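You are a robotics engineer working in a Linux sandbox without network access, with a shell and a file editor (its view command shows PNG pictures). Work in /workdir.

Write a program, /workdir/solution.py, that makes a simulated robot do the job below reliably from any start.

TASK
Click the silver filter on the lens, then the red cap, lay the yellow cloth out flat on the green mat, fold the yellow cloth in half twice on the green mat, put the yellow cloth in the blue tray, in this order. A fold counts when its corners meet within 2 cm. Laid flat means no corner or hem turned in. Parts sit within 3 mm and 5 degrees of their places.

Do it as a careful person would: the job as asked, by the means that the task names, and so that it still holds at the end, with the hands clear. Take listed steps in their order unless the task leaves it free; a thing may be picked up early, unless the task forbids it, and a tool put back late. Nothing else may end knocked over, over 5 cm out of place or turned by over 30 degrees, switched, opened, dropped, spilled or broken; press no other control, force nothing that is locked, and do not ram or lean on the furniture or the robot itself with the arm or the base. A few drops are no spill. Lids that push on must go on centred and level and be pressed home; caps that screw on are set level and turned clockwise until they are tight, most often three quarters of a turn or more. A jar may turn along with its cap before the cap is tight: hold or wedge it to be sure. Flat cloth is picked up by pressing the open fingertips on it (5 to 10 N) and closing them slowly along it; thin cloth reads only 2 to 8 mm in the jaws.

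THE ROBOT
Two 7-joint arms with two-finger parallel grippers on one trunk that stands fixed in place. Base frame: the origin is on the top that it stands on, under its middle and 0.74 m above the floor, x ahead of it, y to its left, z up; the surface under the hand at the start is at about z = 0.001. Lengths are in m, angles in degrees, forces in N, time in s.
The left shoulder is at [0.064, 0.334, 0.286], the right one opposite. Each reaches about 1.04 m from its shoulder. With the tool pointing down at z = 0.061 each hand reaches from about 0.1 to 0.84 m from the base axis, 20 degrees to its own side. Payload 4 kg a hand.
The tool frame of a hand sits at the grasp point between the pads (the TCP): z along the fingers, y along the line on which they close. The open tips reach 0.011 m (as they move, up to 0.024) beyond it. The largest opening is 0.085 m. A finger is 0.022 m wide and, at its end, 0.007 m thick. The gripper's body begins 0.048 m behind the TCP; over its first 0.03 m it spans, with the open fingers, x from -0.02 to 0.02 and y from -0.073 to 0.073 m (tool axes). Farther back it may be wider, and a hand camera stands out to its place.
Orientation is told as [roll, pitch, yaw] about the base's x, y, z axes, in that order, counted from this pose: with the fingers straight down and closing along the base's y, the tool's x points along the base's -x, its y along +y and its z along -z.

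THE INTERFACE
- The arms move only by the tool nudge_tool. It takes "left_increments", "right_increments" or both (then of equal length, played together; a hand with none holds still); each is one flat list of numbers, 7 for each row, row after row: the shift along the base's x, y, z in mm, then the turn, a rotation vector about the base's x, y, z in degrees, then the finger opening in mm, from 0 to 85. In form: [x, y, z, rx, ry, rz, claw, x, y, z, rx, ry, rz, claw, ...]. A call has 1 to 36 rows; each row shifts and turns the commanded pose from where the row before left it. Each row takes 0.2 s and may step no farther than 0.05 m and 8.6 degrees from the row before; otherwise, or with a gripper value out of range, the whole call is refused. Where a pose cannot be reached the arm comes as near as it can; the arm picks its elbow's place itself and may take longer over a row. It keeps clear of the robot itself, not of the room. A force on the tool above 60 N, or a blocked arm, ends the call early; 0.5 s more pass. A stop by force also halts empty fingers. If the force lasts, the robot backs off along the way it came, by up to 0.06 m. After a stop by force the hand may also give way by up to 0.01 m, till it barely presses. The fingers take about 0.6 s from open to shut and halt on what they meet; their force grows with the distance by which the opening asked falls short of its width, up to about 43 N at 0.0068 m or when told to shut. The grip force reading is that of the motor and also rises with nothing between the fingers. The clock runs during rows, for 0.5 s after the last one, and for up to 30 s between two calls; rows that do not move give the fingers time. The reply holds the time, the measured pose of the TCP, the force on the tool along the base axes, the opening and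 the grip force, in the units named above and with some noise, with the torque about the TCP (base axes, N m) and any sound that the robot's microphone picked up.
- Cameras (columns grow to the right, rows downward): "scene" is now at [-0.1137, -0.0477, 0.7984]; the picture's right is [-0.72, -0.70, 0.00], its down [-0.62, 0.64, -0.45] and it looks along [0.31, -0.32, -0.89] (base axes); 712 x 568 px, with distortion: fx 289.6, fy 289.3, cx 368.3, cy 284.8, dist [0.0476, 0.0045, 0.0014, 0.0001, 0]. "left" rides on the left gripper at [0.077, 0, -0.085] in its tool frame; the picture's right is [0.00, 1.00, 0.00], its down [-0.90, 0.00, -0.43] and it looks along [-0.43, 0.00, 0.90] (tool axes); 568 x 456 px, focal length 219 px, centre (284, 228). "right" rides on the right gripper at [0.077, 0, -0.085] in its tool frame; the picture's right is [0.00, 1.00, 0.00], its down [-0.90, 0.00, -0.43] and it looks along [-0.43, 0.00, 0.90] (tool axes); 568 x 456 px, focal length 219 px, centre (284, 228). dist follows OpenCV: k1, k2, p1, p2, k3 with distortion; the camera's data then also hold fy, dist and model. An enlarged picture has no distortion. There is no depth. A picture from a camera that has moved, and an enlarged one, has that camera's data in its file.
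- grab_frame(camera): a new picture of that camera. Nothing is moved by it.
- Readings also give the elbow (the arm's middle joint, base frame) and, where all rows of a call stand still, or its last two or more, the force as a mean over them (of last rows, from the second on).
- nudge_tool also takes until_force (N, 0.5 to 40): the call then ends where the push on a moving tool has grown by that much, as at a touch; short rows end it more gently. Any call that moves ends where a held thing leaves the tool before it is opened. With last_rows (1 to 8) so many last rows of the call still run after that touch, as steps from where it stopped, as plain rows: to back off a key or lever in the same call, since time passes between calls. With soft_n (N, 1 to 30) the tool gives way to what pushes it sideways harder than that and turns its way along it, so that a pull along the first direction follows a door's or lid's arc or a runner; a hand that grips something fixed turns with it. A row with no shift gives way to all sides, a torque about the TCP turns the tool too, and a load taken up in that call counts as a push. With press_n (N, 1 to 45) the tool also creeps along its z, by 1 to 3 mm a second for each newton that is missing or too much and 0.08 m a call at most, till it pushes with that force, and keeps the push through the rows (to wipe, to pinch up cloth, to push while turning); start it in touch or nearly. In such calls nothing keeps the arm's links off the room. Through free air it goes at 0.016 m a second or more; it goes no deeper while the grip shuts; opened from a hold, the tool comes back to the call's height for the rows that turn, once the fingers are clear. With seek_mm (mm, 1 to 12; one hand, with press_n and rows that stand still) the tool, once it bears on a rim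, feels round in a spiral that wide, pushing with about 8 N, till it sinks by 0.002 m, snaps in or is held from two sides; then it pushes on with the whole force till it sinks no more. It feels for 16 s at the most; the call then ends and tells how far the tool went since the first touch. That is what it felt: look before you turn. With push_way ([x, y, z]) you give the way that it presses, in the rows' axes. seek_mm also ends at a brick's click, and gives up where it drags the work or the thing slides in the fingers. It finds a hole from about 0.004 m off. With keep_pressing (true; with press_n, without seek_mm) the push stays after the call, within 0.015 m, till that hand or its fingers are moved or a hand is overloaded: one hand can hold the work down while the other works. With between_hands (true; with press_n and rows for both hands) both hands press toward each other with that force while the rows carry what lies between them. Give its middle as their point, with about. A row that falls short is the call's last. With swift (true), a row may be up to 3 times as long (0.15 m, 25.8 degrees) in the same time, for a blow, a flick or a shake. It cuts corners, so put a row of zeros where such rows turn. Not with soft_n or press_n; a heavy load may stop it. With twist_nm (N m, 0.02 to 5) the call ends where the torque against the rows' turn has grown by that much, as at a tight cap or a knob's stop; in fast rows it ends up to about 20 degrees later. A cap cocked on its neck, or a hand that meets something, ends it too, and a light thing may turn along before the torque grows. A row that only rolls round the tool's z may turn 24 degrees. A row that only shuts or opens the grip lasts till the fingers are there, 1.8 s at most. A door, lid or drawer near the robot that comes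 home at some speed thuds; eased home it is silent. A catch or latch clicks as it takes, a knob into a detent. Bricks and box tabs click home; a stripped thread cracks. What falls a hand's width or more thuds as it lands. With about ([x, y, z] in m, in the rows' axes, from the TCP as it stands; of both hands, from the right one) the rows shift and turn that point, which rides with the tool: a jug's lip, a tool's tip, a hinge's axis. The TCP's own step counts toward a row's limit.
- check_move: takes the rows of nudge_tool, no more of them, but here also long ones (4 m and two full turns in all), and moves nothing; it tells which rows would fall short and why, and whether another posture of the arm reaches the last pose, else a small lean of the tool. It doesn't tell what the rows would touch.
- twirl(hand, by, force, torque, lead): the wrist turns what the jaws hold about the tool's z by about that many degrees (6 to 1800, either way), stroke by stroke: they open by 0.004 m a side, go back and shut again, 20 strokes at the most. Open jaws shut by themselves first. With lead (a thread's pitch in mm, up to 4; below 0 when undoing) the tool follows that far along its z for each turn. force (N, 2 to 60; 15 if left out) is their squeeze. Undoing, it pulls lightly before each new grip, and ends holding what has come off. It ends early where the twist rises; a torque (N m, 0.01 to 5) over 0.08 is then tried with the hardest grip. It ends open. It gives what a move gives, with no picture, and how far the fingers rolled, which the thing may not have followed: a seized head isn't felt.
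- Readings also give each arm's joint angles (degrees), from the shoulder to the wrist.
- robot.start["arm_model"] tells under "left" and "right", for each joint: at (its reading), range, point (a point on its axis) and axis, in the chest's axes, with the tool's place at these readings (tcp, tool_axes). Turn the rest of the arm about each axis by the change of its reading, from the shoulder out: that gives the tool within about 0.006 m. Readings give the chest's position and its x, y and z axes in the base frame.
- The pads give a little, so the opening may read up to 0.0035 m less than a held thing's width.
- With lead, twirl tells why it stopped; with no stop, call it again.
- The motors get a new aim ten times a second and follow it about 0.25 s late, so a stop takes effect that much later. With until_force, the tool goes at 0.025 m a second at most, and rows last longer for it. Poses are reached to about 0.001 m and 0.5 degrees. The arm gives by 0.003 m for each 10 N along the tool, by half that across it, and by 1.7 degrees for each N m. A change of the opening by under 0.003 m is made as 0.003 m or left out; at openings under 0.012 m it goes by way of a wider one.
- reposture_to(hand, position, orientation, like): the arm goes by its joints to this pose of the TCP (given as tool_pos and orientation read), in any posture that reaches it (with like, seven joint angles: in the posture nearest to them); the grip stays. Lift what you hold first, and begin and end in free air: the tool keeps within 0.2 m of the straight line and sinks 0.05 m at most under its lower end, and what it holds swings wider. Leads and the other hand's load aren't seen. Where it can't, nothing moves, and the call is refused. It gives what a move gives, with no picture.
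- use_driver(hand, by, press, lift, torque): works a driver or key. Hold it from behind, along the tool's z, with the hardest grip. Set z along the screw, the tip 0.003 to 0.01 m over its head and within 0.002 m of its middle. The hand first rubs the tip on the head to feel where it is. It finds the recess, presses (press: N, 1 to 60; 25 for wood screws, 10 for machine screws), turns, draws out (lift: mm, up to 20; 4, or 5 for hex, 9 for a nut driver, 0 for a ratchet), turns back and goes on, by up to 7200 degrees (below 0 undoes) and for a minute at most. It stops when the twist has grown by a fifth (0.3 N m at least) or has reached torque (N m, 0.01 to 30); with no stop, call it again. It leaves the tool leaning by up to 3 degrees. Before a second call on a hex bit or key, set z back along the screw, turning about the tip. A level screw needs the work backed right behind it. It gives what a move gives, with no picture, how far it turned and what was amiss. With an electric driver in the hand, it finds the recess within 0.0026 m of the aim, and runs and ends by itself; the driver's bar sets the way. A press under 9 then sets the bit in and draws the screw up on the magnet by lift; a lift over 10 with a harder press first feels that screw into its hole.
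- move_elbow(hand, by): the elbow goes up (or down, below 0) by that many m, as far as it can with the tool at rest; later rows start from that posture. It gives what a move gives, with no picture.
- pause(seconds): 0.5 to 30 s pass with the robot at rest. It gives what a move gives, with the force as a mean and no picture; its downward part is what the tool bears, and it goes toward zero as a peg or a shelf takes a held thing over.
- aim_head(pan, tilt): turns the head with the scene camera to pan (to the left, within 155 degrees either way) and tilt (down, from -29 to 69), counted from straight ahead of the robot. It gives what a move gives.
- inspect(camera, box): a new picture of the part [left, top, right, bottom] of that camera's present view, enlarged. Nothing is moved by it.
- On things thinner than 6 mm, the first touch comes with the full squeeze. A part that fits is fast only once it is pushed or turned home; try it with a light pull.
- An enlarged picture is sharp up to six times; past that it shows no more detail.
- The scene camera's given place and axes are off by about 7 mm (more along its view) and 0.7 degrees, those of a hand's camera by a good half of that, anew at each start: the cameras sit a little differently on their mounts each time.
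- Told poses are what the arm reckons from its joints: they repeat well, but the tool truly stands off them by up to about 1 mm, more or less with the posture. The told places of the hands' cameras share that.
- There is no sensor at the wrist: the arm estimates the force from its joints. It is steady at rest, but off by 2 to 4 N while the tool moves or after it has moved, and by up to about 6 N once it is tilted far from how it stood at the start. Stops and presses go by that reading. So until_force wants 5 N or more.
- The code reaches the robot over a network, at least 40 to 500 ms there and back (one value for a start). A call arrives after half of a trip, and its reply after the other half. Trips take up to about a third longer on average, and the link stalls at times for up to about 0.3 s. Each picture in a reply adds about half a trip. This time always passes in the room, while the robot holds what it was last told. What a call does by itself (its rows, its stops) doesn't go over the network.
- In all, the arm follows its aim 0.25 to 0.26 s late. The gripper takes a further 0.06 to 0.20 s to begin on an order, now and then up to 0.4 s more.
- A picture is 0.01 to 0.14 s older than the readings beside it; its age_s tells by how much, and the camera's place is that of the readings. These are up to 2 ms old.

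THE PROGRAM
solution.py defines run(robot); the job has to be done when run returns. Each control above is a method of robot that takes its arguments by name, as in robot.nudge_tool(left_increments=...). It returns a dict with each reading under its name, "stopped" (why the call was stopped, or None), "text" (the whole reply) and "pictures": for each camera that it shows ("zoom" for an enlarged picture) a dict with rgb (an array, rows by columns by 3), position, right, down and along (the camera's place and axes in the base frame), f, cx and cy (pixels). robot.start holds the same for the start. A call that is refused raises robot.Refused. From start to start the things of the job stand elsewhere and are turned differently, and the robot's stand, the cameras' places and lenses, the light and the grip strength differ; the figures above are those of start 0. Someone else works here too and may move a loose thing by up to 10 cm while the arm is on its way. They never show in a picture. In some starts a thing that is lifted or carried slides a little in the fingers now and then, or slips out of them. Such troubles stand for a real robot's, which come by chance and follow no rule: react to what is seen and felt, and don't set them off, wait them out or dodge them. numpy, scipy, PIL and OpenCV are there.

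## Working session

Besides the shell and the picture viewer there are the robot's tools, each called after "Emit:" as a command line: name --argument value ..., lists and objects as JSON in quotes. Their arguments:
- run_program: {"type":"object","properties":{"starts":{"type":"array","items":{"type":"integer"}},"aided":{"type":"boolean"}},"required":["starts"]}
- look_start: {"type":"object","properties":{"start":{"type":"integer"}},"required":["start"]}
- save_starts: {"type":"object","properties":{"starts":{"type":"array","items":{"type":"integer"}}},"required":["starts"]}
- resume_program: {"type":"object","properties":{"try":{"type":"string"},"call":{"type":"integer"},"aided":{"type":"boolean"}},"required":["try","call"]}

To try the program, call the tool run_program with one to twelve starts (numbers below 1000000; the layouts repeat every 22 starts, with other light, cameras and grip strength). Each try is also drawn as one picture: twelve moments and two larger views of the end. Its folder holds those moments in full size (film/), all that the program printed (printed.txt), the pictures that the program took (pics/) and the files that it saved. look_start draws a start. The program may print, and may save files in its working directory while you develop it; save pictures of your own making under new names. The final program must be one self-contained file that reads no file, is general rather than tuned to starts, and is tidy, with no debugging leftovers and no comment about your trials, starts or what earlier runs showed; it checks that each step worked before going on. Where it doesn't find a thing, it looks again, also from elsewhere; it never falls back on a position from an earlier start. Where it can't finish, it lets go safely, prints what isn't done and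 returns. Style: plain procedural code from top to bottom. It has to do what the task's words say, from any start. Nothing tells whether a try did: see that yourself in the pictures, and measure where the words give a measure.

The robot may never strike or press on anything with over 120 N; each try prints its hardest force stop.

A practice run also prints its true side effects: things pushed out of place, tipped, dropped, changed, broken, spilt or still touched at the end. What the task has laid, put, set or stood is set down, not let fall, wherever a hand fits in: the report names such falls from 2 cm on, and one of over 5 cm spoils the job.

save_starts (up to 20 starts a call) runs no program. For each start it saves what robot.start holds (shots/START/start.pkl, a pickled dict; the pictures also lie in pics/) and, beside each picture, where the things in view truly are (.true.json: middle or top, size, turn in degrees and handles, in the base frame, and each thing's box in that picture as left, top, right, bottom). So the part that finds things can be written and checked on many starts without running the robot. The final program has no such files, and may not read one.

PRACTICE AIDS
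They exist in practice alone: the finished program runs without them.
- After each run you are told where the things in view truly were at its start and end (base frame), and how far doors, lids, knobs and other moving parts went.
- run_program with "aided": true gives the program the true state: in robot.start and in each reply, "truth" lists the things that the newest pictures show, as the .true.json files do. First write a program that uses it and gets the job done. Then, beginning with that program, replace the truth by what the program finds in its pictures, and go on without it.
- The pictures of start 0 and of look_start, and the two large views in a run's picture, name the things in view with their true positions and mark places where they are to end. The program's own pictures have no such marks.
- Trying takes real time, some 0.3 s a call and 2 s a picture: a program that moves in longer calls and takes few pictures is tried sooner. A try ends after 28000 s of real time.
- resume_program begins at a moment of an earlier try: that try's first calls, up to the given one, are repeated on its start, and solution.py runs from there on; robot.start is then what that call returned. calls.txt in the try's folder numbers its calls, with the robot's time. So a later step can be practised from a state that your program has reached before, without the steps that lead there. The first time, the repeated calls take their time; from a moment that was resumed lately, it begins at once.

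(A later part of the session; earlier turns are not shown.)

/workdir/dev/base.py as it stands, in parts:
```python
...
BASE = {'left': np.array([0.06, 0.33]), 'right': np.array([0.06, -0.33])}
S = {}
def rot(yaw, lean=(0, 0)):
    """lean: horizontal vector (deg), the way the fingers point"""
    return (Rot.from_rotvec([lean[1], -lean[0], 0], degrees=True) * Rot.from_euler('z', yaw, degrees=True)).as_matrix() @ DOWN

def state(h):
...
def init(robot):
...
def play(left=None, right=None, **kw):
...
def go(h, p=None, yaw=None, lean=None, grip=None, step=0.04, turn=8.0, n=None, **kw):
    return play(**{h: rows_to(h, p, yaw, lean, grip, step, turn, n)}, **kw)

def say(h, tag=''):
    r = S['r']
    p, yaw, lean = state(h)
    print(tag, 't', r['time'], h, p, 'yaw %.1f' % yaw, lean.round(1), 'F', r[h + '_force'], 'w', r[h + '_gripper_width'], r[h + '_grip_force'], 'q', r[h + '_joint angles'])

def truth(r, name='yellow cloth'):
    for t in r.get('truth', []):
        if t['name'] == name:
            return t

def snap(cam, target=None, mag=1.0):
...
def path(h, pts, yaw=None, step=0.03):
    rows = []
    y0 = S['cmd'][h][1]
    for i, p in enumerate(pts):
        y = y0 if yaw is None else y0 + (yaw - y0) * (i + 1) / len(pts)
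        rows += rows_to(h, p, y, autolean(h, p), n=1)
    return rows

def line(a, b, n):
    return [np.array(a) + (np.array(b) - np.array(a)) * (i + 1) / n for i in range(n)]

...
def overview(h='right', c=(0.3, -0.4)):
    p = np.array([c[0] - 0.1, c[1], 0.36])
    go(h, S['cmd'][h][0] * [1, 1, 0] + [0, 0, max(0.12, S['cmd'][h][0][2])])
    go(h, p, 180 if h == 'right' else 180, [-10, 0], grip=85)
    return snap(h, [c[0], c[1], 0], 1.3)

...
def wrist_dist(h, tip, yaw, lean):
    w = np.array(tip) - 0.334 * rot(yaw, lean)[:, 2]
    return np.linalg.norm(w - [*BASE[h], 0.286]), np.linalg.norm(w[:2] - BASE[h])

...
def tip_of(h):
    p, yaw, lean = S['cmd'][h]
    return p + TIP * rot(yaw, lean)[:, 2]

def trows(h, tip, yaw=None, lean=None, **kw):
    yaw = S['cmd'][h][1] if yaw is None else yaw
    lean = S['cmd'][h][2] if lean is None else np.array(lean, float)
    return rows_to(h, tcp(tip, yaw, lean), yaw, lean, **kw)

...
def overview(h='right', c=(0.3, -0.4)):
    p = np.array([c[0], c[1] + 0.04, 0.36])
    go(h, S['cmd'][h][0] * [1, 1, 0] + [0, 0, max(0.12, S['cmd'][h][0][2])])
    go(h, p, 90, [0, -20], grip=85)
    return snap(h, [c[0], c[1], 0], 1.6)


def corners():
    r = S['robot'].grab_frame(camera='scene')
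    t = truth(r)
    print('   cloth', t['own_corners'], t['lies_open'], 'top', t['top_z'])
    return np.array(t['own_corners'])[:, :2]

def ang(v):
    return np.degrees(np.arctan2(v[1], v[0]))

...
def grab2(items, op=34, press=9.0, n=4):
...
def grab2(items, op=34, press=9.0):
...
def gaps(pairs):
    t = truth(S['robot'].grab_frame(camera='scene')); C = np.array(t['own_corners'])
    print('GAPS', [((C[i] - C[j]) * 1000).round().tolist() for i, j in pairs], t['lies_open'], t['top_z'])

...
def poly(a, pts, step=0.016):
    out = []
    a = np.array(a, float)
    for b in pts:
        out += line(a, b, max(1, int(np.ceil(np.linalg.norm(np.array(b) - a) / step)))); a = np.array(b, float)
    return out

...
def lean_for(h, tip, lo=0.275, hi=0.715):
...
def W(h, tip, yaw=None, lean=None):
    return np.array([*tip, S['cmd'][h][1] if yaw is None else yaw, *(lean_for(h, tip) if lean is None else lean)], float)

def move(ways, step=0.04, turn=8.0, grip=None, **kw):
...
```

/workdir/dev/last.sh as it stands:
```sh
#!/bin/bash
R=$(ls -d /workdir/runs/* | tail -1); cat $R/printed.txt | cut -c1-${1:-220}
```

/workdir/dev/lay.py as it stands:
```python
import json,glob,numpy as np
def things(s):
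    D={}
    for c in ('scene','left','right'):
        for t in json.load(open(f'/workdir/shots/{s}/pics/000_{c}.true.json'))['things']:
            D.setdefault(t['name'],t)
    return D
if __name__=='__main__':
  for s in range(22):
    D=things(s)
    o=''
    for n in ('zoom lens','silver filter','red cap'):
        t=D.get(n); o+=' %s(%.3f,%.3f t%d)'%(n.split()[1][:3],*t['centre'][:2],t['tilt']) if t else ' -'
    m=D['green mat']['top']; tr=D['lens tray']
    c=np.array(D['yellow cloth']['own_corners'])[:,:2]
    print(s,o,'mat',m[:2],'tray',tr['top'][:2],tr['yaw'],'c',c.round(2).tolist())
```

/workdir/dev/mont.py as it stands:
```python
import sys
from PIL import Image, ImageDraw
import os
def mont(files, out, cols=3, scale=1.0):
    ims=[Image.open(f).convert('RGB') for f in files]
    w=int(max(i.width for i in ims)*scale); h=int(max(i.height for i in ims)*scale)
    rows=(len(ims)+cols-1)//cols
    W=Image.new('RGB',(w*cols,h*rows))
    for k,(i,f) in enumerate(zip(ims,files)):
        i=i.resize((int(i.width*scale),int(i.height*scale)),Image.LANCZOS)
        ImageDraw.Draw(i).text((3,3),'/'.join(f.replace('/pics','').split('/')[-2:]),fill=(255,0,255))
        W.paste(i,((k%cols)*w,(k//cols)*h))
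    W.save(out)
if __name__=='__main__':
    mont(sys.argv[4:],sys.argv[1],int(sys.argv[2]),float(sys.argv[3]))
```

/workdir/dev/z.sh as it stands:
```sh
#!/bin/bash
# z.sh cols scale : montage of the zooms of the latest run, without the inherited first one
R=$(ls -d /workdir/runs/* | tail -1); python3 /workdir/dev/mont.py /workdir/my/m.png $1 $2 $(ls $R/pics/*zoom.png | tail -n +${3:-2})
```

View /workdir/my/m.png

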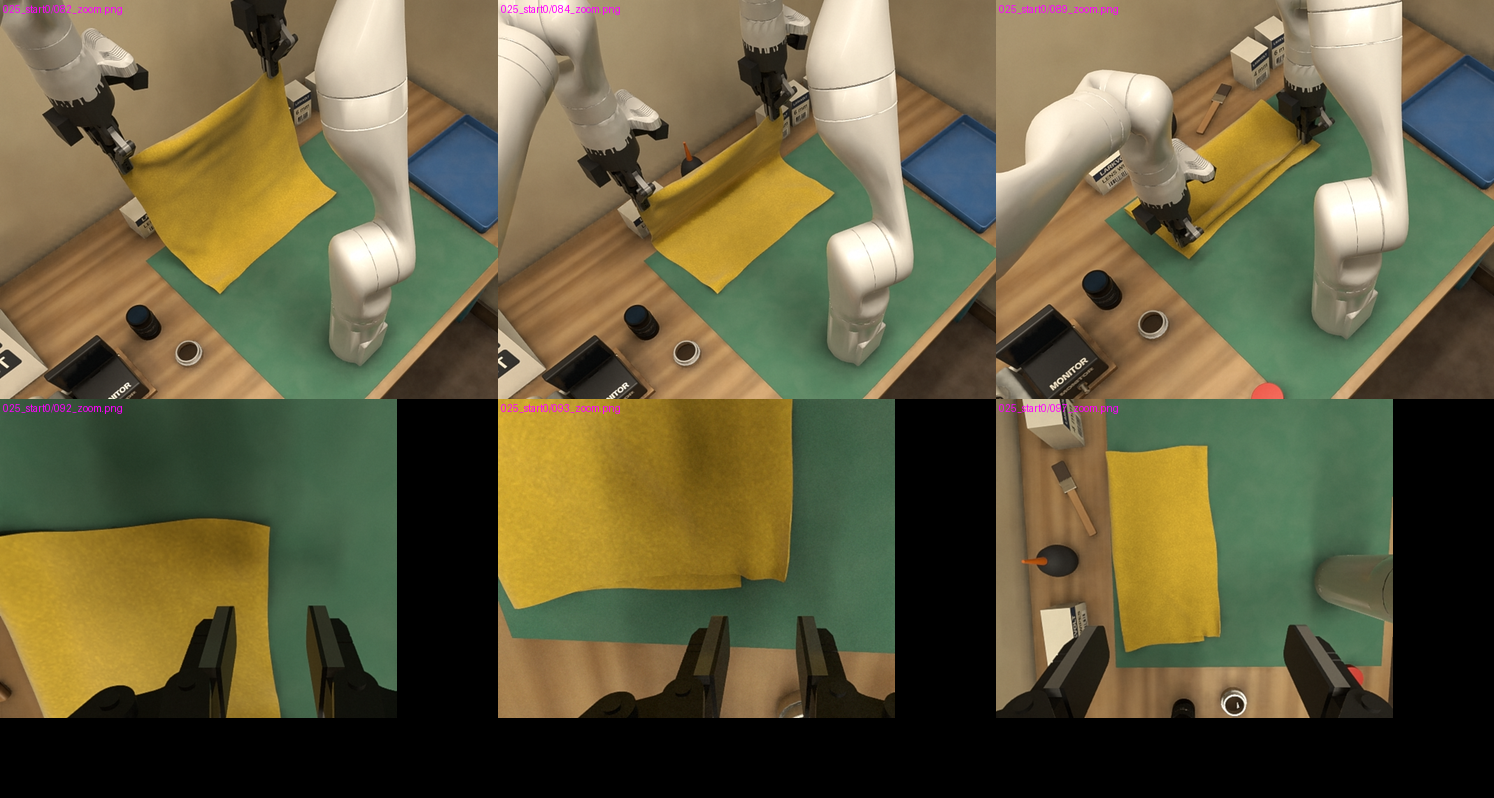

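```bash
cd /workdir && tail -16 runs/025_start0/calls.txt | cut -c1-100; cat > dev/e15.py <<'E'
def run(robot):
    init(robot)
    for h in BASE: S['grip'][h] = 0.0
    say('left'); say('right')
    G = [(1, 0), (2, 3)]
    gaps(G)
    v = np.array([-1.0, 0, 0])
    T = {h: tip_of(h) for h in BASE}
    play(**{h: trows(h, T[h] + v * 0.004, grip=12, n=1) + trows(h, T[h] + v * 0.015 + [0, 0, 0.004], grip=30, n=2) for h in BASE})
    gaps(G); snap('right', T['right'], 2); snap('left', T['left'], 2)
    for k in range(1, 5):
        play(**{h: trows(h, T[h] + v * (0.015 + 0.008 * k) + [0, 0, 0.004], n=1) for h in BASE})
        gaps(G)
    play(**{h: trows(h, tip_of(h) + [0, 0, 0.07]) for h in BASE})
    gaps(G); snap('right', T['right'], 2); snap('left', T['left'], 2)
    C = corners()
    P = {'right': C[1] + [0.025, 0.02], 'left': C[2] + [0.025, -0.02]}
    play(**{h: trows(h, [*P[h], 0.04], grip=0) + trows(h, [*P[h], 0.012]) for h in BASE})
    for z in (0.007, 0.005, 0.004, 0.003):
        play(**{h: trows(h, [*P[h], z], n=1) + trows(h, [*P[h], z], n=1) for h in BASE}); say('left'); say('right')
        C0 = corners()
        for h in P: P[h] = P[h] + [-0.006, 0]
        play(**{h: trows(h, [*P[h], z], n=2) for h in BASE})
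        print('z', z, ((corners() - C0) * 1000).round().tolist())
E
cat dev/base.py dev/e15.py > solution.py; grep -n . runs/025_start0/calls.txt | tail -14 | head -3 | cut -c1-60
```

```text
62 116.7 s inspect
63 118.8 s nudge_tool
64 119.0 s inspect
65 119.3 s grab_frame
66 119.6 s grab_frame
67 119.9 s grab_frame
68 123.3 s nudge_tool
69 123.5 s inspect
70 126.3 s nudge_tool
71 126.5 s inspect
72 126.8 s inspect
73 129.2 s nudge_tool
74 130.1 s nudge_tool
75 132.8 s nudge_tool
76 133.0 s inspect
77 133.3 s grab_frame
64:64 119.0 s inspect
65:65 119.3 s grab_frame
66:66 119.6 s grab_frame
```

Emit:
resume_program --try "runs/025_start0" --call 68 --aided true

```text
start 0: the program ran to its end; ended at 146 s after 35 calls; force stops 0; side effects: lens cloth is still touched; picture: runs/026_start0/film.png
truly, at the start (base frame, m): zoom lens middle [0.356, -0.072, 0.033], turned 12.0 degrees; silver filter middle [0.258, -0.094, 0.011], turned -125.0 degrees; red cap middle [0.036, -0.14, 0.008], turned 4.0 degrees; yellow cloth middle [0.236, -0.431, 0.012], its own corners [[0.076, -0.447, 0.014], [0.157, -0.63, 0.003], [0.346, -0.377, 0.003], [0.374, -0.277, 0.01]], 43% lying open; green mat top [0.228, -0.43, 0.002], turned 90.0 degrees; lens tray top [0.14, -0.83, 0.004], turned -93.0 degrees; dust blower middle [0.568, -0.37, 0.063], turned 90.0 degrees; white stock carton middle [0.558, -0.6, 0.038], turned -84.0 degrees; dusting brush middle [0.548, -0.481, 0.004], turned -65.0 degrees; white stock carton middle [0.57, -0.678, 0.038], turned -93.0 degrees; white stock carton middle [0.563, -0.24, 0.03], turned -86.0 degrees; white stock carton middle [0.558, -0.756, 0.038], turned -88.0 degrees
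truly, at the end (base frame, m): zoom lens middle [0.356, -0.072, 0.033], turned 12.0 degrees; silver filter middle [0.258, -0.094, 0.011], turned -125.0 degrees; red cap middle [0.036, -0.14, 0.008], turned 4.0 degrees; yellow cloth middle [0.385, -0.388, 0.005], its own corners [[0.303, -0.564, 0.002], [0.294, -0.569, 0.013], [0.278, -0.221, 0.013], [0.313, -0.215, 0.003]], 54% lying open; green mat top [0.228, -0.43, 0.002], turned 90.0 degrees; lens tray top [0.14, -0.83, 0.004], turned -93.0 degrees; dusting brush middle [0.548, -0.481, 0.004], turned -65.0 degrees; white stock carton middle [0.558, -0.6, 0.038], turned -84.0 degrees; white stock carton middle [0.57, -0.678, 0.038], turned -93.0 degrees; dust blower middle [0.568, -0.37, 0.063], turned 90.0 degrees; white stock carton middle [0.558, -0.756, 0.038], turned -88.0 degrees; blue tray middle [0.14, -0.83, 0.014], turned -93.0 degrees; blue patch plug middle [0.138, 0.095, 0.008], turned -25.0 degrees; yellow patch plug middle [0.068, 0.075, 0.008], turned -25.0 degrees; green patch plug middle [0.103, 0.12, 0.008], turned -25.0 degrees; red patch plug middle [-0.002, 0.085, 0.008], turned -25.0 degrees
0.307, -0.569, 0.008], [0.293, -0.22, 0.012], [0.314, -0.216, 0.003]] 0.54 top 0.018
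   cloth [[0.318, -0.563, 0.004], [0.307, -0.569, 0.008], [0.293, -0.22, 0.012], [0.314, -0.216, 0.003]] 0.54 top 0.018
 t 135.7 left [ 0.3176 -0.2401  0.0311] yaw 92.7 [0.1 0.1] F [-1.0, 0.0, 0.4] w 0.0 34.5 q [72.0, 58.7, 14.1, 63.7, -13.9, 59.2, 30.0]
 t 135.7 right [ 0.3323 -0.5495  0.0314] yaw 92.3 [0.1 0.1] F [-2.0, -1.5, 0.0] w 0.0 34.6 q [-36.4, 34.1, 3.8, 124.8, -6.3, 21.2, -42.2]
   cloth [[0.318, -0.563, 0.003], [0.306, -0.569, 0.006], [0.293, -0.22, 0.014], [0.314, -0.216, 0.004]] 0.54 top 0.018
   cloth [[0.318, -0.563, 0.003], [0.306, -0.569, 0.008], [0.293, -0.22, 0.014], [0.314, -0.216, 0.004]] 0.55 top 0.018
z 0.007 [[0.0, 0.0], [0.0, 0.0], [0.0, 0.0], [0.0, 0.0]]
 t 138.5 left [ 0.3122 -0.2402  0.0289] yaw 92.7 [0.1 0.1] F [0.3, 0.0, 0.8] w 0.0 34.5 q [72.5, 58.6, 14.0, 64.4, -13.8, 58.6, 29.6]
 t 138.5 right [ 0.326  -0.5482  0.0292] yaw 92.3 [0.1 0. ] F [-1.9, -1.5, 1.5] w 0.0 34.6 q [-37.0, 34.1, 3.6, 125.9, -6.4, 20.1, -41.7]
   cloth [[0.319, -0.563, 0.003], [0.309, -0.568, 0.013], [0.294, -0.22, 0.015], [0.314, -0.216, 0.003]] 0.54 top 0.018
   cloth [[0.314, -0.564, 0.003], [0.304, -0.569, 0.014], [0.29, -0.22, 0.015], [0.314, -0.215, 0.005]] 0.54 top 0.018
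z 0.005 [[-5.0, -1.0], [-5.0, -1.0], [-4.0, 0.0], [0.0, 1.0]]
 t 141.3 left [ 0.306  -0.2398  0.0283] yaw 92.7 [0.1 0.1] F [-0.3, -0.1, -0.2] w 0.0 34.6 q [73.0, 58.3, 14.0, 65.3, -13.8, 58.0, 29.2]
 t 141.3 right [ 0.3205 -0.5494  0.0287] yaw 92.4 [0.3 0. ] F [-1.0, -2.0, 5.1] w 0.0 34.4 q [-38.1, 33.9, 3.3, 126.8, -6.3, 19.2, -40.8]
   cloth [[0.313, -0.564, 0.003], [0.304, -0.569, 0.014], [0.29, -0.22, 0.014], [0.314, -0.215, 0.005]] 0.54 top 0.018
   cloth [[0.307, -0.563, 0.003], [0.297, -0.568, 0.013], [0.284, -0.221, 0.014], [0.314, -0.215, 0.004]] 0.54 top 0.019
z 0.004 [[-6.0, 1.0], [-7.0, 1.0], [-6.0, -1.0], [0.0, 0.0]]
 t 144.2 left [ 0.3    -0.2402  0.0277] yaw 92.7 [0.2 0.1] F [0.4, 0.1, 0.7] w 0.0 34.4 q [73.6, 58.1, 13.9, 65.9, -13.8, 57.6, 28.7]
 t 144.2 right [ 0.3136 -0.5491  0.0285] yaw 92.4 [0.4 0. ] F [-0.3, -1.3, 9.2] w 0.0 34.4 q [-39.0, 33.6, 3.0, 127.8, -6.3, 18.4, -40.1]
   cloth [[0.307, -0.563, 0.002], [0.297, -0.569, 0.013], [0.284, -0.221, 0.014], [0.314, -0.215, 0.004]] 0.54 top 0.019
   cloth [[0.303, -0.564, 0.002], [0.294, -0.569, 0.013], [0.278, -0.221, 0.013], [0.313, -0.215, 0.003]] 0.54 top 0.019
z 0.003 [[-4.0, -1.0], [-3.0, 0.0], [-6.0, 0.0], [-1.0, 0.0]]
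```

```bash
cd /workdir && dev/last.sh 130 | grep -v '^   cloth'; R=$(ls -d runs/* | tail -1); python3 dev/mont.py my/m.png 4 0.7 $(ls $R/pics/*zoom.png | tail -4)
```

```text
 t 123.3 left [ 0.3445 -0.2294  0.0332] yaw 92.7 [0.2 0.1] F [0.4, 0.4, -0.1] w 0.0027 6.8 q [68.8, 58.7, 13.0, 63.0, -12.6, 59.6,
 t 123.3 right [ 0.3509 -0.5485  0.0337] yaw 92.3 [0.2 0.1] F [-2.0, -1.7, 0.6] w 0.0027 9.7 q [-34.6, 34.6, 3.7, 122.2, -5.8, 23.
GAPS [[47.0, -6.0, -3.0], [30.0, -1.0, 8.0]] 0.47 0.023
GAPS [[48.0, -6.0, -4.0], [28.0, 1.0, 12.0]] 0.48 0.028
GAPS [[48.0, -6.0, -4.0], [20.0, -1.0, 17.0]] 0.48 0.033
GAPS [[49.0, -3.0, 2.0], [-15.0, -3.0, 13.0]] 0.49 0.033
GAPS [[30.0, 25.0, 28.0], [-21.0, -4.0, 9.0]] 0.54 0.038
GAPS [[22.0, 19.0, 32.0], [-21.0, -4.0, 9.0]] 0.54 0.042
GAPS [[-11.0, -6.0, 4.0], [-21.0, -4.0, 9.0]] 0.54 0.018
 t 135.7 left [ 0.3176 -0.2401  0.0311] yaw 92.7 [0.1 0.1] F [-1.0, 0.0, 0.4] w 0.0 34.5 q [72.0, 58.7, 14.1, 63.7, -13.9, 59.2, 3
 t 135.7 right [ 0.3323 -0.5495  0.0314] yaw 92.3 [0.1 0.1] F [-2.0, -1.5, 0.0] w 0.0 34.6 q [-36.4, 34.1, 3.8, 124.8, -6.3, 21.2,
z 0.007 [[0.0, 0.0], [0.0, 0.0], [0.0, 0.0], [0.0, 0.0]]
 t 138.5 left [ 0.3122 -0.2402  0.0289] yaw 92.7 [0.1 0.1] F [0.3, 0.0, 0.8] w 0.0 34.5 q [72.5, 58.6, 14.0, 64.4, -13.8, 58.6, 29
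 t 138.5 right [ 0.326  -0.5482  0.0292] yaw 92.3 [0.1 0. ] F [-1.9, -1.5, 1.5] w 0.0 34.6 q [-37.0, 34.1, 3.6, 125.9, -6.4, 20.1,
z 0.005 [[-5.0, -1.0], [-5.0, -1.0], [-4.0, 0.0], [0.0, 1.0]]
 t 141.3 left [ 0.306  -0.2398  0.0283] yaw 92.7 [0.1 0.1] F [-0.3, -0.1, -0.2] w 0.0 34.6 q [73.0, 58.3, 14.0, 65.3, -13.8, 58.0,
 t 141.3 right [ 0.3205 -0.5494  0.0287] yaw 92.4 [0.3 0. ] F [-1.0, -2.0, 5.1] w 0.0 34.4 q [-38.1, 33.9, 3.3, 126.8, -6.3, 19.2,
z 0.004 [[-6.0, 1.0], [-7.0, 1.0], [-6.0, -1.0], [0.0, 0.0]]
 t 144.2 left [ 0.3    -0.2402  0.0277] yaw 92.7 [0.2 0.1] F [0.4, 0.1, 0.7] w 0.0 34.4 q [73.6, 58.1, 13.9, 65.9, -13.8, 57.6, 28
 t 144.2 right [ 0.3136 -0.5491  0.0285] yaw 92.4 [0.4 0. ] F [-0.3, -1.3, 9.2] w 0.0 34.4 q [-39.0, 33.6, 3.0, 127.8, -6.3, 18.4,
z 0.003 [[-4.0, -1.0], [-3.0, 0.0], [-6.0, 0.0], [-1.0, 0.0]]
```

View /workdir/my/m.png

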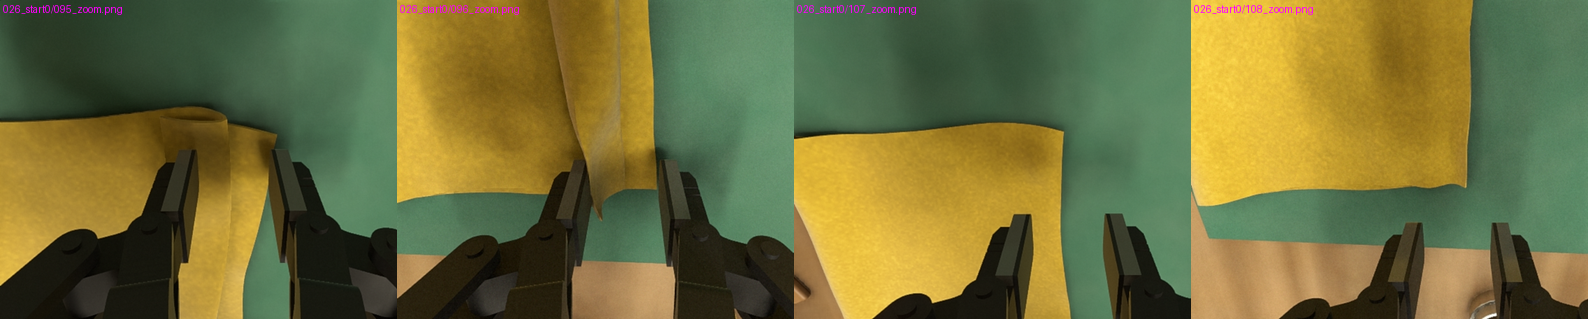

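```bash
cd /workdir && python3 -c "
import pickle;s=pickle.load(open('shots/0/start.pkl','rb'));print(s['arm_model']['right']['range'])"
python3 - <<'E'
import sys; sys.path.insert(0,'/workdir/dev')
from lay import *
for s in (0,1,2,3,7,15,18,21):
    D=[]
    for c in ('scene','left','right'):
        for t in json.load(open(f'/workdir/shots/{s}/pics/000_{c}.true.json'))['things']:
            if any(k in t['name'] for k in ('blower','carton','brush')):
                e=(t['name'].split()[-1],*t['centre'][:2])
                if e not in D: D.append(e)
    print(s,D)
E
cat >> dev/base.py <<'E'

def check(ways):
    save = (dict(S['cmd']), dict(S['grip']))
    rows = {h: [] for h in ways}
    for k in range(len(next(iter(ways.values())))):
        n = max(max(1, int(np.ceil(abs(ways[h][k][3] - S['cmd'][h][1]) / 60))) for h in ways)
        for h in ways:
            w = ways[h][k]
            rows[h] += trows(h, w[:3], w[3], w[4:], n=n, grip=34)
    S['cmd'], S['grip'] = save
    t = S['robot'].check_move(**{h + '_increments': [float(v) for r in rows[h] for v in r] for h in rows})['text']
    return 'OK' if 'fall short' not in t else t.replace('hand would fall short', '').replace('the arm would meet', '').replace('\n', ' | ')[:150]
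E
cat > dev/p3.py <<'E'
def run(robot):
    init(robot)
    move({'left': [W('left', [0.42, -0.1, 0.2], 135)], 'right': [W('right', [0.3, -0.45, 0.2], 180)]})
    for x0 in (0.30, 0.27):
      for yr, yl in ((180, 180), (180, 135), (180, 90), (225, 180), (225, 135), (270, 180), (90, 180), (135, 180), (90, 90), (270, 90), (315, 180), (180, 0), (200,160), (160,200)):
        P = [(-0.22, 0.09), (-0.22, 0.004), (-0.22, 0.22), (-0.22, 0.11), (-0.35, 0.01), (-0.39, 0.01)]
        R = [W('right', [0.3, -0.45, 0.2], yr)] + [W('right', [x0, y, z], yr) for y, z in P]
        L = [W('left', [0.42, -0.1, 0.2], yl)] + [W('left', [x0 + 0.15, y, z], yl) for y, z in P]
        print(x0, yr, yl, check({'left': L, 'right': R}))
E
cat dev/base.py dev/p3.py > solution.py
```

```text
[[-175.0, 175.0], [-126.0, 126.0], [-175.0, 175.0], [2.0, 145.0], [-175.0, 175.0], [-117.0, 117.0], [-175.0, 175.0]]
0 [('blower', 0.568, -0.37), ('carton', 0.558, -0.6), ('brush', 0.548, -0.481), ('carton', 0.57, -0.678), ('carton', 0.563, -0.24), ('carton', 0.558, -0.756)]
1 [('carton', 0.563, -0.24), ('blower', 0.568, -0.37), ('carton', 0.558, -0.6), ('brush', 0.549, -0.481), ('carton', 0.57, -0.678)]
2 [('carton', 0.558, -0.6), ('carton', 0.57, -0.678), ('carton', 0.558, -0.756), ('brush', 0.548, -0.481), ('carton', 0.57, -0.834), ('blower', 0.568, -0.37), ('carton', 0.563, -0.24)]
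3 [('carton', 0.558, -0.6), ('brush', 0.548, -0.481), ('blower', 0.568, -0.37), ('carton', 0.57, -0.678), ('carton', 0.563, -0.24), ('carton', 0.558, -0.756)]
7 [('carton', 0.558, -0.55), ('blower', 0.568, -0.32), ('brush', 0.549, -0.431), ('carton', 0.57, -0.628), ('carton', 0.563, -0.19), ('carton', 0.558, -0.706)]
15 [('carton', 0.558, -0.5), ('carton', 0.57, -0.578), ('carton', 0.563, -0.14), ('carton', 0.558, -0.656), ('blower', 0.568, -0.27), ('brush', 0.548, -0.381), ('carton', 0.57, -0.734)]
18 [('carton', 0.558, -0.5), ('carton', 0.57, -0.578), ('carton', 0.563, -0.14), ('carton', 0.558, -0.656), ('brush', 0.548, -0.381), ('blower', 0.568, -0.27), ('carton', 0.57, -0.734)]
21 []
```

Emit:
run_program --starts '[0]' --aided true

```text
start 0: the program ran to its end; ended at 11 s after 29 calls; force stops 0; side effects: none; picture: runs/027_start0/film.png
truly, at the start (base frame, m): zoom lens middle [0.356, -0.072, 0.033], turned 12.0 degrees; silver filter middle [0.258, -0.094, 0.011], turned -125.0 degrees; red cap middle [0.036, -0.14, 0.008], turned 4.0 degrees; yellow cloth middle [0.236, -0.431, 0.012], its own corners [[0.076, -0.447, 0.014], [0.157, -0.63, 0.003], [0.346, -0.377, 0.003], [0.374, -0.277, 0.01]], 43% lying open; green mat top [0.228, -0.43, 0.002], turned 90.0 degrees; lens tray top [0.14, -0.83, 0.004], turned -93.0 degrees; dust blower middle [0.568, -0.37, 0.063], turned 90.0 degrees; white stock carton middle [0.558, -0.6, 0.038], turned -84.0 degrees; dusting brush middle [0.548, -0.481, 0.004], turned -65.0 degrees; white stock carton middle [0.57, -0.678, 0.038], turned -93.0 degrees; white stock carton middle [0.563, -0.24, 0.03], turned -86.0 degrees; white stock carton middle [0.558, -0.756, 0.038], turned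 -88.0 degrees
truly, at the end (base frame, m): zoom lens middle [0.356, -0.072, 0.033], turned 12.0 degrees; silver filter middle [0.258, -0.094, 0.011], turned -125.0 degrees; red cap middle [0.036, -0.14, 0.008], turned 4.0 degrees; yellow cloth middle [0.236, -0.431, 0.012], its own corners [[0.076, -0.447, 0.014], [0.157, -0.63, 0.003], [0.346, -0.377, 0.003], [0.374, -0.277, 0.01]], 43% lying open; green mat top [0.228, -0.43, 0.002], turned 90.0 degrees; lens tray top [0.14, -0.83, 0.004], turned -93.0 degrees; white stock carton middle [0.563, -0.24, 0.03], turned -86.0 degrees; dusting brush middle [0.548, -0.481, 0.004], turned -65.0 degrees; dust blower middle [0.568, -0.37, 0.063], turned 90.0 degrees; white stock carton middle [0.558, -0.6, 0.038], turned -84.0 degrees; blue patch plug middle [0.138, 0.095, 0.008], turned -25.0 degrees; green patch plug middle [0.103, 0.12, 0.008], turned -25.0 degrees; white stock carton middle [0.558, -0.756, 0.038], turned -88.0 degrees; yellow patch plug middle [0.068, 0.075, 0.008], turned -25.0 degrees; wiring chart middle [0.517, 0.315, 0.133], turned -90.0 degrees
 of the arm reaches the last pose)
0.3 315 180 left : row 8 (row 8:  the other arm; short by 0.004 m and 0.0 degrees; another posture of the arm reaches the last pose)
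0.3 180 0 OK
0.3 200 160 OK
0.3 160 200 OK
0.27 180 180 left : row 6, 7 (row 6:  the other arm; short by 0.035 m and 2.0 degrees; another posture of the arm reaches the last pose) | right : row 6 (row 6:  t
0.27 180 135 left : row 6, 7 (row 6:  the other arm; short by 0.038 m and 2.0 degrees; another posture of the arm reaches the last pose) | right : row 6 (row 6:  t
0.27 180 90 left : row 6, 7 (row 6:  the other arm; short by 0.033 m and 2.0 degrees; another posture of the arm reaches the last pose) | right : row 6 (row 6:  t
0.27 225 180 left : row 6, 7 (row 6:  the other arm; short by 0.037 m and 2.0 degrees; another posture of the arm reaches the last pose) | right : row 6 (row 6:  t
0.27 225 135 left : row 6, 7 (row 6:  the other arm; short by 0.03 m and 2.0 degrees; another posture of the arm reaches the last pose) | right : row 6 (row 6:  th
0.27 270 180 left : row 7, 8 (row 7:  the other arm; short by 0.033 m and 2.0 degrees; another posture of the arm reaches the last pose) | right : row 7 (row 7:  t
0.27 90 180 left : row 7 (row 7:  the other arm; short by 0.021 m and 1.0 degrees; another posture of the arm reaches the last pose) | right : row 7 (row 7:  the 
0.27 135 180 left : row 6, 7 (row 6:  the other arm; short by 0.035 m and 2.0 degrees; another posture of the arm reaches the last pose) | right : row 6 (row 6:  t
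0.27 90 90 left : row 7, 8 (row 7:  the other arm; short by 0.038 m and 2.0 degrees; another posture of the arm reaches the last pose) | right : row 7 (row 7:  t
0.27 270 90 left : row 7, 8 (row 7:  the other arm; short by 0.04 m and 3.0 degrees; another posture of the arm reaches the last pose) | right : row 7 (row 7:  th
0.27 315 180 left : row 8, 9 (row 8:  the other arm; short by 0.032 m and 2.0 degrees; another posture of the arm reaches the last pose) | right : row 8 (row 8:  t
0.27 180 0 left : row 8, 9 (row 8:  the other arm; short by 0.035 m and 2.0 degrees; another posture of the arm reaches the last pose) | right : row 8 (row 8:  t
0.27 200 160 left : row 6, 7 (row 6:  the other arm; short by 0.038 m and 2.0 degrees; another posture of the arm reaches the last pose) | right : row 6 (row 6:  t
0.27 160 200 left : row 7, 8 (row 7:  the other arm; short by 0.034 m and 2.0 degrees; another posture of the arm reaches the last pose) | right : row 7 (row 7:  t
```

```bash
cd /workdir && dev/last.sh 90 | head -12
```

```text
0.3 180 180 OK
0.3 180 135 left : row 6 (row 6:  the other arm; short by 0.004 m and 0.0 degrees; another
0.3 180 90 left : row 6 (row 6:  the other arm; short by 0.005 m and 0.0 degrees; another 
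0.3 225 180 OK
0.3 225 135 left : row 6 (row 6:  the other arm; short by 0.005 m and 0.0 degrees; another
0.3 270 180 left : row 7 (row 7:  the other arm; short by 0.005 m and 0.0 degrees; another
0.3 90 180 OK
0.3 135 180 OK
0.3 90 90 left : row 7 (row 7:  the other arm; short by 0.005 m and 0.0 degrees; another p
0.3 270 90 left : row 7 (row 7:  the other arm; short by 0.013 m and 1.0 degrees; another 
0.3 315 180 left : row 8 (row 8:  the other arm; short by 0.004 m and 0.0 degrees; another
0.3 180 0 OK
```

```bash
cd /workdir && cat >> dev/base.py <<'E'

def lean_along(h, tip, way, lo=0.27, hi=0.715):
    for a in sorted(np.arange(-55, 55.1, 0.5), key=abs):
        d, r = wrist_dist(h, tip, 0, a * np.array(way))
        if lo <= d <= hi: return a * np.array(way)
    return lean_for(h, tip)

def fold(A, B, yaws, u, lift_at, lift, targets, m=0.042, d=0.029, side=(0.013, 0.013), pics=True, op=34):
    a = ang(u); v = (B - A) / np.linalg.norm(B - A); U = np.array([*u, 0])
    grab2({'right': (A + (d - op / 2000) * u + side[0] * v, yaws[0], a), 'left': (B + (d - op / 2000) * u - side[1] * v, yaws[1], a)}, op=op)
    corners()
    pr, pl = tip_of('right'), tip_of('left')
    half = (pl - pr) / 2 * [1, 1, 0]
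    def pair(ms, step=0.016):
        ms = poly((tip_of('right') + tip_of('left')) / 2, ms, 0.06)
        r = move({'right': [W('right', p - half) for p in ms], 'left': [W('left', p + half, None, lean_along('left', p + half, [0, -1])) for p in ms]}, step)
        if r['stopped']: raise SystemExit
    pair([[*lift_at, lift]], 0.02)
    if pics: snap('scene', [0.4, -0.37, 0.1], 2.2)
    TA, TB = targets()
    mid = np.array([*(TA + TB) / 2, 0])
    pair([mid - 0.195 * U + [0, 0, 0.12]], 0.02)
    TA, TB = targets()
    v = (TB - TA) / np.linalg.norm(TB - TA)
    mid = np.array([*((TA + TB) / 2 + v * (side[0] - side[1]) / 2), 0])
    half = np.array([*v, 0]) * np.linalg.norm(half)
    pair([mid - (m + 0.1) * U + [0, 0, 0.11], mid - m * U + [0, 0, 0.011]])
    say('right'); say('left')
    if pics: snap('scene', [0.35, -0.37, 0.0], 2.5)
    T = {h: tip_of(h) for h in BASE}
    rows = {}
    for h in BASE:
        e = T[h] + U * 0.047 + [0, 0, 0.002]
        rows[h] = trows(h, T[h] + U * 0.004, grip=12, n=1) + trows(h, T[h] + U * 0.015 + [0, 0, 0.002], grip=30, n=2) + trows(h, e, n=4) + trows(h, e + [0, 0, 0.06], n=3)
    play(**rows)
    if pics: snap('right', T['right'] + 0.04 * U, 2); snap('left', T['left'] + 0.04 * U, 2)

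def sil():
    t = truth(S['robot'].grab_frame(camera='scene'))
    return np.array(t['corners'])[:, :2]

def nearest(P, q):
    return P[np.argmin(np.linalg.norm(P - q, axis=1))]
E
cat > dev/e16.py <<'E'
def run(robot):
    init(robot)
    C = corners()
    u = -(C[1] + C[2] - C[0] - C[3]); u /= np.linalg.norm(u); a = ang(u) % 360
    fold(C[1], C[2], (a - 90, a - 90), u, [0.47, (C[1, 1] + C[2, 1]) / 2], 0.235, lambda: corners()[[0, 3]])
    gaps([(1, 0), (2, 3)])
    C = corners(); Q = sil(); print(Q)
    KL, KR = (C[2] + C[3]) / 2, (C[0] + C[1]) / 2
    FL, FR = nearest(Q, KL + [0.175, 0]), nearest(Q, KR + [0.175, 0])
    u = KR + FR - KL - FL; u /= np.linalg.norm(u); a = ang(u) % 360
    def targets():
        C = corners(); K = (C[0] + C[1]) / 2
        return K, K + FL - KL
    fold(KL, FL, (a - 90, a - 270), u, (KL + FL) / 2 + [0.005, 0], 0.245, targets, side=(0.013, 0.01))
    go('left', [0.4, -0.1, 0.25])
    overview(c=(0.33, -0.33))
    gaps([(1, 0), (2, 3), (3, 0), (2, 1)])
E
cat dev/base.py dev/e16.py > solution.py
```

```text
(no output)
```

Emit:
resume_program --try "runs/012_start0" --call 53 --aided true

```text
start 0: the program ran to its end; ended at 148 s after 31 calls; force stops 3, the hardest at 77 N; side effects: lens cloth is still touched; picture: runs/028_start0/film.png
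truly, at the start (base frame, m): zoom lens middle [0.356, -0.072, 0.033], turned 12.0 degrees; silver filter middle [0.258, -0.094, 0.011], turned -125.0 degrees; red cap middle [0.036, -0.14, 0.008], turned 4.0 degrees; yellow cloth middle [0.236, -0.431, 0.012], its own corners [[0.076, -0.447, 0.014], [0.157, -0.63, 0.003], [0.346, -0.377, 0.003], [0.374, -0.277, 0.01]], 43% lying open; green mat top [0.228, -0.43, 0.002], turned 90.0 degrees; lens tray top [0.14, -0.83, 0.004], turned -93.0 degrees; dust blower middle [0.568, -0.37, 0.063], turned 90.0 degrees; white stock carton middle [0.558, -0.6, 0.038], turned -84.0 degrees; dusting brush middle [0.548, -0.481, 0.004], turned -65.0 degrees; white stock carton middle [0.57, -0.678, 0.038], turned -93.0 degrees; white stock carton middle [0.563, -0.24, 0.03], turned -86.0 degrees; white stock carton middle [0.558, -0.756, 0.038], turned -88.0 degrees
truly, at the end (base frame, m): zoom lens middle [0.356, -0.072, 0.033], turned 12.0 degrees; silver filter middle [0.258, -0.094, 0.011], turned -125.0 degrees; red cap middle [0.036, -0.14, 0.008], turned 4.0 degrees; yellow cloth middle [0.391, -0.274, 0.01], its own corners [[0.294, -0.377, 0.006], [0.298, -0.373, 0.013], [0.296, -0.295, 0.013], [0.484, -0.206, 0.018]], 29% lying open; green mat top [0.228, -0.43, 0.002], turned 90.0 degrees; lens tray top [0.14, -0.83, 0.004], turned -93.0 degrees; white stock carton middle [0.563, -0.24, 0.03], turned -86.0 degrees; dusting brush middle [0.548, -0.481, 0.004], turned -65.0 degrees; white stock carton middle [0.558, -0.6, 0.038], turned -84.0 degrees; white stock carton middle [0.57, -0.678, 0.038], turned -93.0 degrees; blue patch plug middle [0.138, 0.095, 0.008], turned -25.0 degrees
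24 10.2 q [-35.0, 33.6, 3.6, 124.0, -5.1, 22.3, -45.0]
 t 123.0 left [ 0.3385 -0.2267  0.0385] yaw 92.7 [0.3 0.1] F [0.5, 0.3, 4.3] w 0.0027 5.2 q [70.1, 57.7, 14.6, 64.6, -13.9, 59.3, 32.3]
   cloth [[0.296, -0.562, 0.01], [0.358, -0.566, 0.007], [0.338, -0.216, 0.015], [0.295, -0.214, 0.006]] 0.49 top 0.027
   cloth [[0.295, -0.562, 0.006], [0.299, -0.563, 0.012], [0.303, -0.219, 0.027], [0.294, -0.214, 0.004]] 0.51 top 0.027
   cloth [[0.295, -0.562, 0.006], [0.299, -0.563, 0.012], [0.303, -0.219, 0.027], [0.294, -0.214, 0.004]] 0.51 top 0.027
GAPS [[4.0, -1.0, 6.0], [9.0, -5.0, 23.0]] 0.51 0.027
   cloth [[0.295, -0.562, 0.006], [0.299, -0.563, 0.012], [0.303, -0.219, 0.027], [0.294, -0.214, 0.004]] 0.51 top 0.027
[[ 0.294 -0.214]
 [ 0.295 -0.562]
 [ 0.472 -0.56 ]
 [ 0.466 -0.2  ]]
   ! 130.8 ['stops so far: 1, the hardest at 77 N', 'stopped in row 13 (left hand): the force on the tool passed its limit at 77 N (the readings are from after the stop) (hand on the other arm); the commanded pose is now the measured one']
   ! 132.2 ['stops so far: 2, the hardest at 77 N', 'stopped in row 3 (right hand): the force on the tool passed its limit at 73 N (the readings are from after the stop) (hand on the other arm); the commanded pose is now the measured one']
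   ! 133.8 ['stops so far: 2, the hardest at 77 N']
   ! 137.1 ['stops so far: 2, the hardest at 77 N']
pinch t 137.1 right [ 0.3131 -0.251   0.0294] yaw 165.7 [-0.8 13.1] F [-3.8, 1.7, 10.6] w 0.0017 43.0 q [-16.9, 34.9, -24.9, 141.0, 7.1, 6.6, -25.3]
pinch t 137.1 left [ 0.4594 -0.2327  0.028 ] yaw 6.5 [-2.5  0.7] F [1.7, 2.3, 12.7] w 0.0041 42.7 q [52.0, 71.5, -7.1, 34.2, 5.2, 76.6, 117.8]
   cloth [[0.294, -0.562, 0.006], [0.297, -0.559, 0.012], [0.295, -0.226, 0.004], [0.299, -0.215, 0.005]] 0.47 top 0.018
   ! 141.1 ['stops so far: 2, the hardest at 77 N']
   cloth [[0.294, -0.377, 0.006], [0.297, -0.374, 0.012], [0.312, -0.196, 0.234], [0.482, -0.205, 0.118]] 0.27 top 0.25
   cloth [[0.294, -0.377, 0.006], [0.297, -0.374, 0.012], [0.312, -0.196, 0.234], [0.482, -0.202, 0.118]] 0.27 top 0.25
   ! 144.2 ['stops so far: 2, the hardest at 77 N']
   cloth [[0.294, -0.377, 0.006], [0.297, -0.374, 0.012], [0.303, -0.161, 0.109], [0.476, -0.132, 0.004]] 0.34 top 0.132
   ! 147.9 ['stops so far: 3, the hardest at 77 N', 'stopped in row 13 (right hand): the force on the tool passed its limit at 60 N (the readings are from after the stop) (hand on the other arm); the commanded pose is now the measured one']
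```

```bash
cd /workdir && dev/last.sh 130 | grep -v '^   cloth' | head -9; dev/z.sh 3 0.7
```

```text
pinch t 113.0 right [ 0.4518 -0.5274  0.028 ] yaw 92.5 [ 0.5 -0.3] F [-0.9, -0.9, 7.9] w 0.0024 10.9 q [-24.5, 40.4, 3.6, 108.4, -
pinch t 113.0 left [ 0.4525 -0.2076  0.0275] yaw 93.0 [ 0.1 -0.3] F [2.5, 1.3, 8.7] w 0.0037 9.4 q [59.0, 64.4, 14.3, 51.1, -14.2,
 t 123.0 right [ 0.3412 -0.5459  0.036 ] yaw 92.3 [ 0.1 -0.2] F [-0.5, -1.9, 1.5] w 0.0024 10.2 q [-35.0, 33.6, 3.6, 124.0, -5.1, 
 t 123.0 left [ 0.3385 -0.2267  0.0385] yaw 92.7 [0.3 0.1] F [0.5, 0.3, 4.3] w 0.0027 5.2 q [70.1, 57.7, 14.6, 64.6, -13.9, 59.3, 
GAPS [[4.0, -1.0, 6.0], [9.0, -5.0, 23.0]] 0.51 0.027
[[ 0.294 -0.214]
 [ 0.295 -0.562]
 [ 0.472 -0.56 ]
 [ 0.466 -0.2  ]]
```

View /workdir/my/m.png

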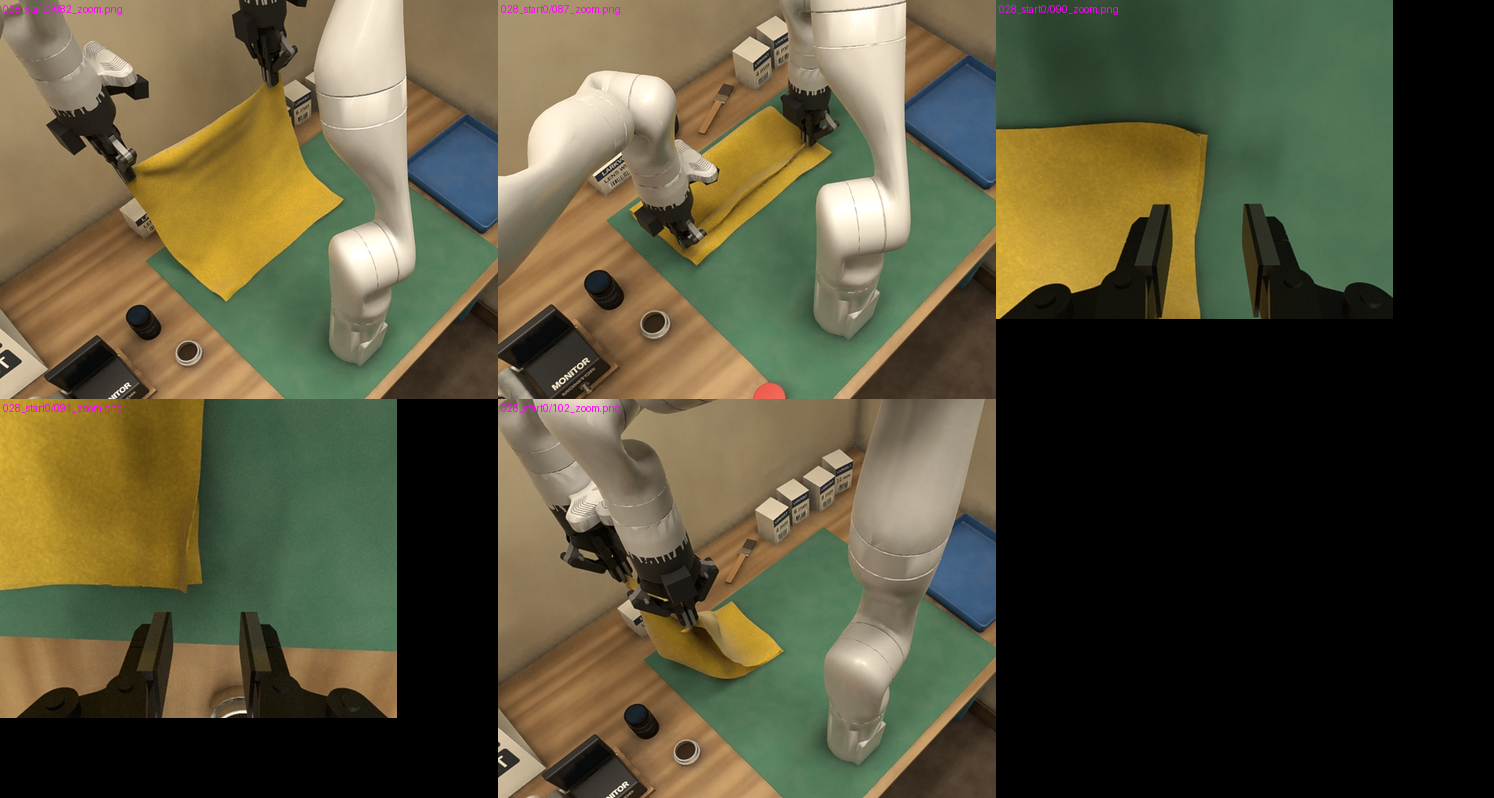

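```bash
cd /workdir && cat > dev/p4.py <<'E'
def run(robot):
    init(robot)
    move({'left': [W('left', [0.33, -0.1, 0.25], 0, [0, -40]), W('left', [0.33, -0.3, 0.16], 0, [0, -85])], 'right': [W('right', [0.35, -0.45, 0.45], 90)] * 2}, grip=34)
    move({'right': [W('right', [0.33, -0.3, 0.42], 90, [0, -15])]}, grip=85)
    say('left'); say('right')
    out = []
    for k in range(2):
        P = robot.inspect(camera='right', box=[124, 60, 444, 317])['pictures']['zoom']
        p, yaw, lean = state('left'); R = rot(yaw, lean)
        g = np.stack(np.meshgrid(np.arange(-0.34, 0.04, 0.0005), np.arange(-0.13, 0.13, 0.0005)), -1)
        X = p + g[..., :1] * R[:, 2] + g[..., 1:] * R[:, k]
        d = X - P['position']
        u = P['cx'] + P['f'] * (d @ P['right']) / (d @ P['along']); v = P['cy'] + P['f'] * (d @ P['down']) / (d @ P['along'])
        im = cv2.remap(np.array(P['rgb']), u.astype('f4'), v.astype('f4'), cv2.INTER_LINEAR)
        im = (255 * (im / 255) ** 0.6).astype('u1')
        for z in np.arange(-0.3, 0.01, 0.05):
            c = int((z + 0.34) / 0.0005); cv2.line(im, (c, 0), (c, 519), (255, 0, 255), 1); cv2.putText(im, '%d' % round(z * 1000), (c, 12), 0, 0.4, (255, 0, 255))
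        for x in np.arange(-0.1, 0.11, 0.025):
            c = int((x + 0.13) / 0.0005); cv2.line(im, (0, c), (759, c), (0, 0, 255), 1); cv2.putText(im, '%d' % round(x * 1000), (0, c), 0, 0.4, (0, 0, 255))
        out.append(im)
        if k == 0: move({'left': [W('left', tip_of('left'), 90, [0, -85])]})
    cv2.imwrite('side.png', np.hstack(out)[..., ::-1])
E
cat dev/base.py dev/p4.py > solution.py
```

```text
(no output)
```

Emit:
run_program --starts '[0]' --aided true

```text
start 0: the program ran to its end; ended at 12 s after 5 calls; force stops 0; side effects: trial chart is still touched; picture: runs/029_start0/film.png
truly, at the start (base frame, m): zoom lens middle [0.356, -0.072, 0.033], turned 12.0 degrees; silver filter middle [0.258, -0.094, 0.011], turned -125.0 degrees; red cap middle [0.036, -0.14, 0.008], turned 4.0 degrees; yellow cloth middle [0.236, -0.431, 0.012], its own corners [[0.076, -0.447, 0.014], [0.157, -0.63, 0.003], [0.346, -0.377, 0.003], [0.374, -0.277, 0.01]], 43% lying open; green mat top [0.228, -0.43, 0.002], turned 90.0 degrees; lens tray top [0.14, -0.83, 0.004], turned -93.0 degrees; dust blower middle [0.568, -0.37, 0.063], turned 90.0 degrees; white stock carton middle [0.558, -0.6, 0.038], turned -84.0 degrees; dusting brush middle [0.548, -0.481, 0.004], turned -65.0 degrees; white stock carton middle [0.57, -0.678, 0.038], turned -93.0 degrees; white stock carton middle [0.563, -0.24, 0.03], turned -86.0 degrees; white stock carton middle [0.558, -0.756, 0.038], turned -88.0 degrees
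truly, at the end (base frame, m): zoom lens middle [0.356, -0.072, 0.033], turned 12.0 degrees; silver filter middle [0.258, -0.094, 0.011], turned -125.0 degrees; red cap middle [0.036, -0.14, 0.008], turned 4.0 degrees; yellow cloth middle [0.236, -0.431, 0.012], its own corners [[0.076, -0.447, 0.014], [0.157, -0.63, 0.003], [0.346, -0.377, 0.003], [0.374, -0.277, 0.01]], 43% lying open; green mat top [0.228, -0.43, 0.002], turned 90.0 degrees; lens tray top [0.14, -0.83, 0.004], turned -93.0 degrees; white stock carton middle [0.563, -0.24, 0.03], turned -86.0 degrees; dust blower middle [0.568, -0.37, 0.063], turned 90.0 degrees; dusting brush middle [0.548, -0.481, 0.004], turned -65.0 degrees; white stock carton middle [0.558, -0.6, 0.038], turned -84.0 degrees; blue patch plug middle [0.138, 0.095, 0.008], turned -25.0 degrees
   ! 5.8 ['the left forearm leant on something, up to 16 N', 'stops so far: 1', 'stopped in row 19 (left hand): the arm was blocked (forearm on something outside); the commanded pose is now the measured one']
   ! 7.6 ['stops so far: 1']
 t 7.6 left [ 0.3313 -0.2761  0.167 ] yaw -0.1 [  0.  -84.9] F [-0.7, 0.4, 1.4] w 0.0343 0.0 q [4.2, 99.6, -79.2, 111.9, 14.0, -27.6, 176.3]
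 t 7.6 right [ 0.33   -0.2935  0.4428] yaw 90.1 [  0.  -14.9] F [-2.5, -2.2, 0.3] w 0.0853 0.0 q [35.2, -3.0, 11.3, 86.3, 14.5, 102.3, -111.4]
   ! 11.2 ['the left upper arm leant on something, up to 10 N', 'stops so far: 1']
```

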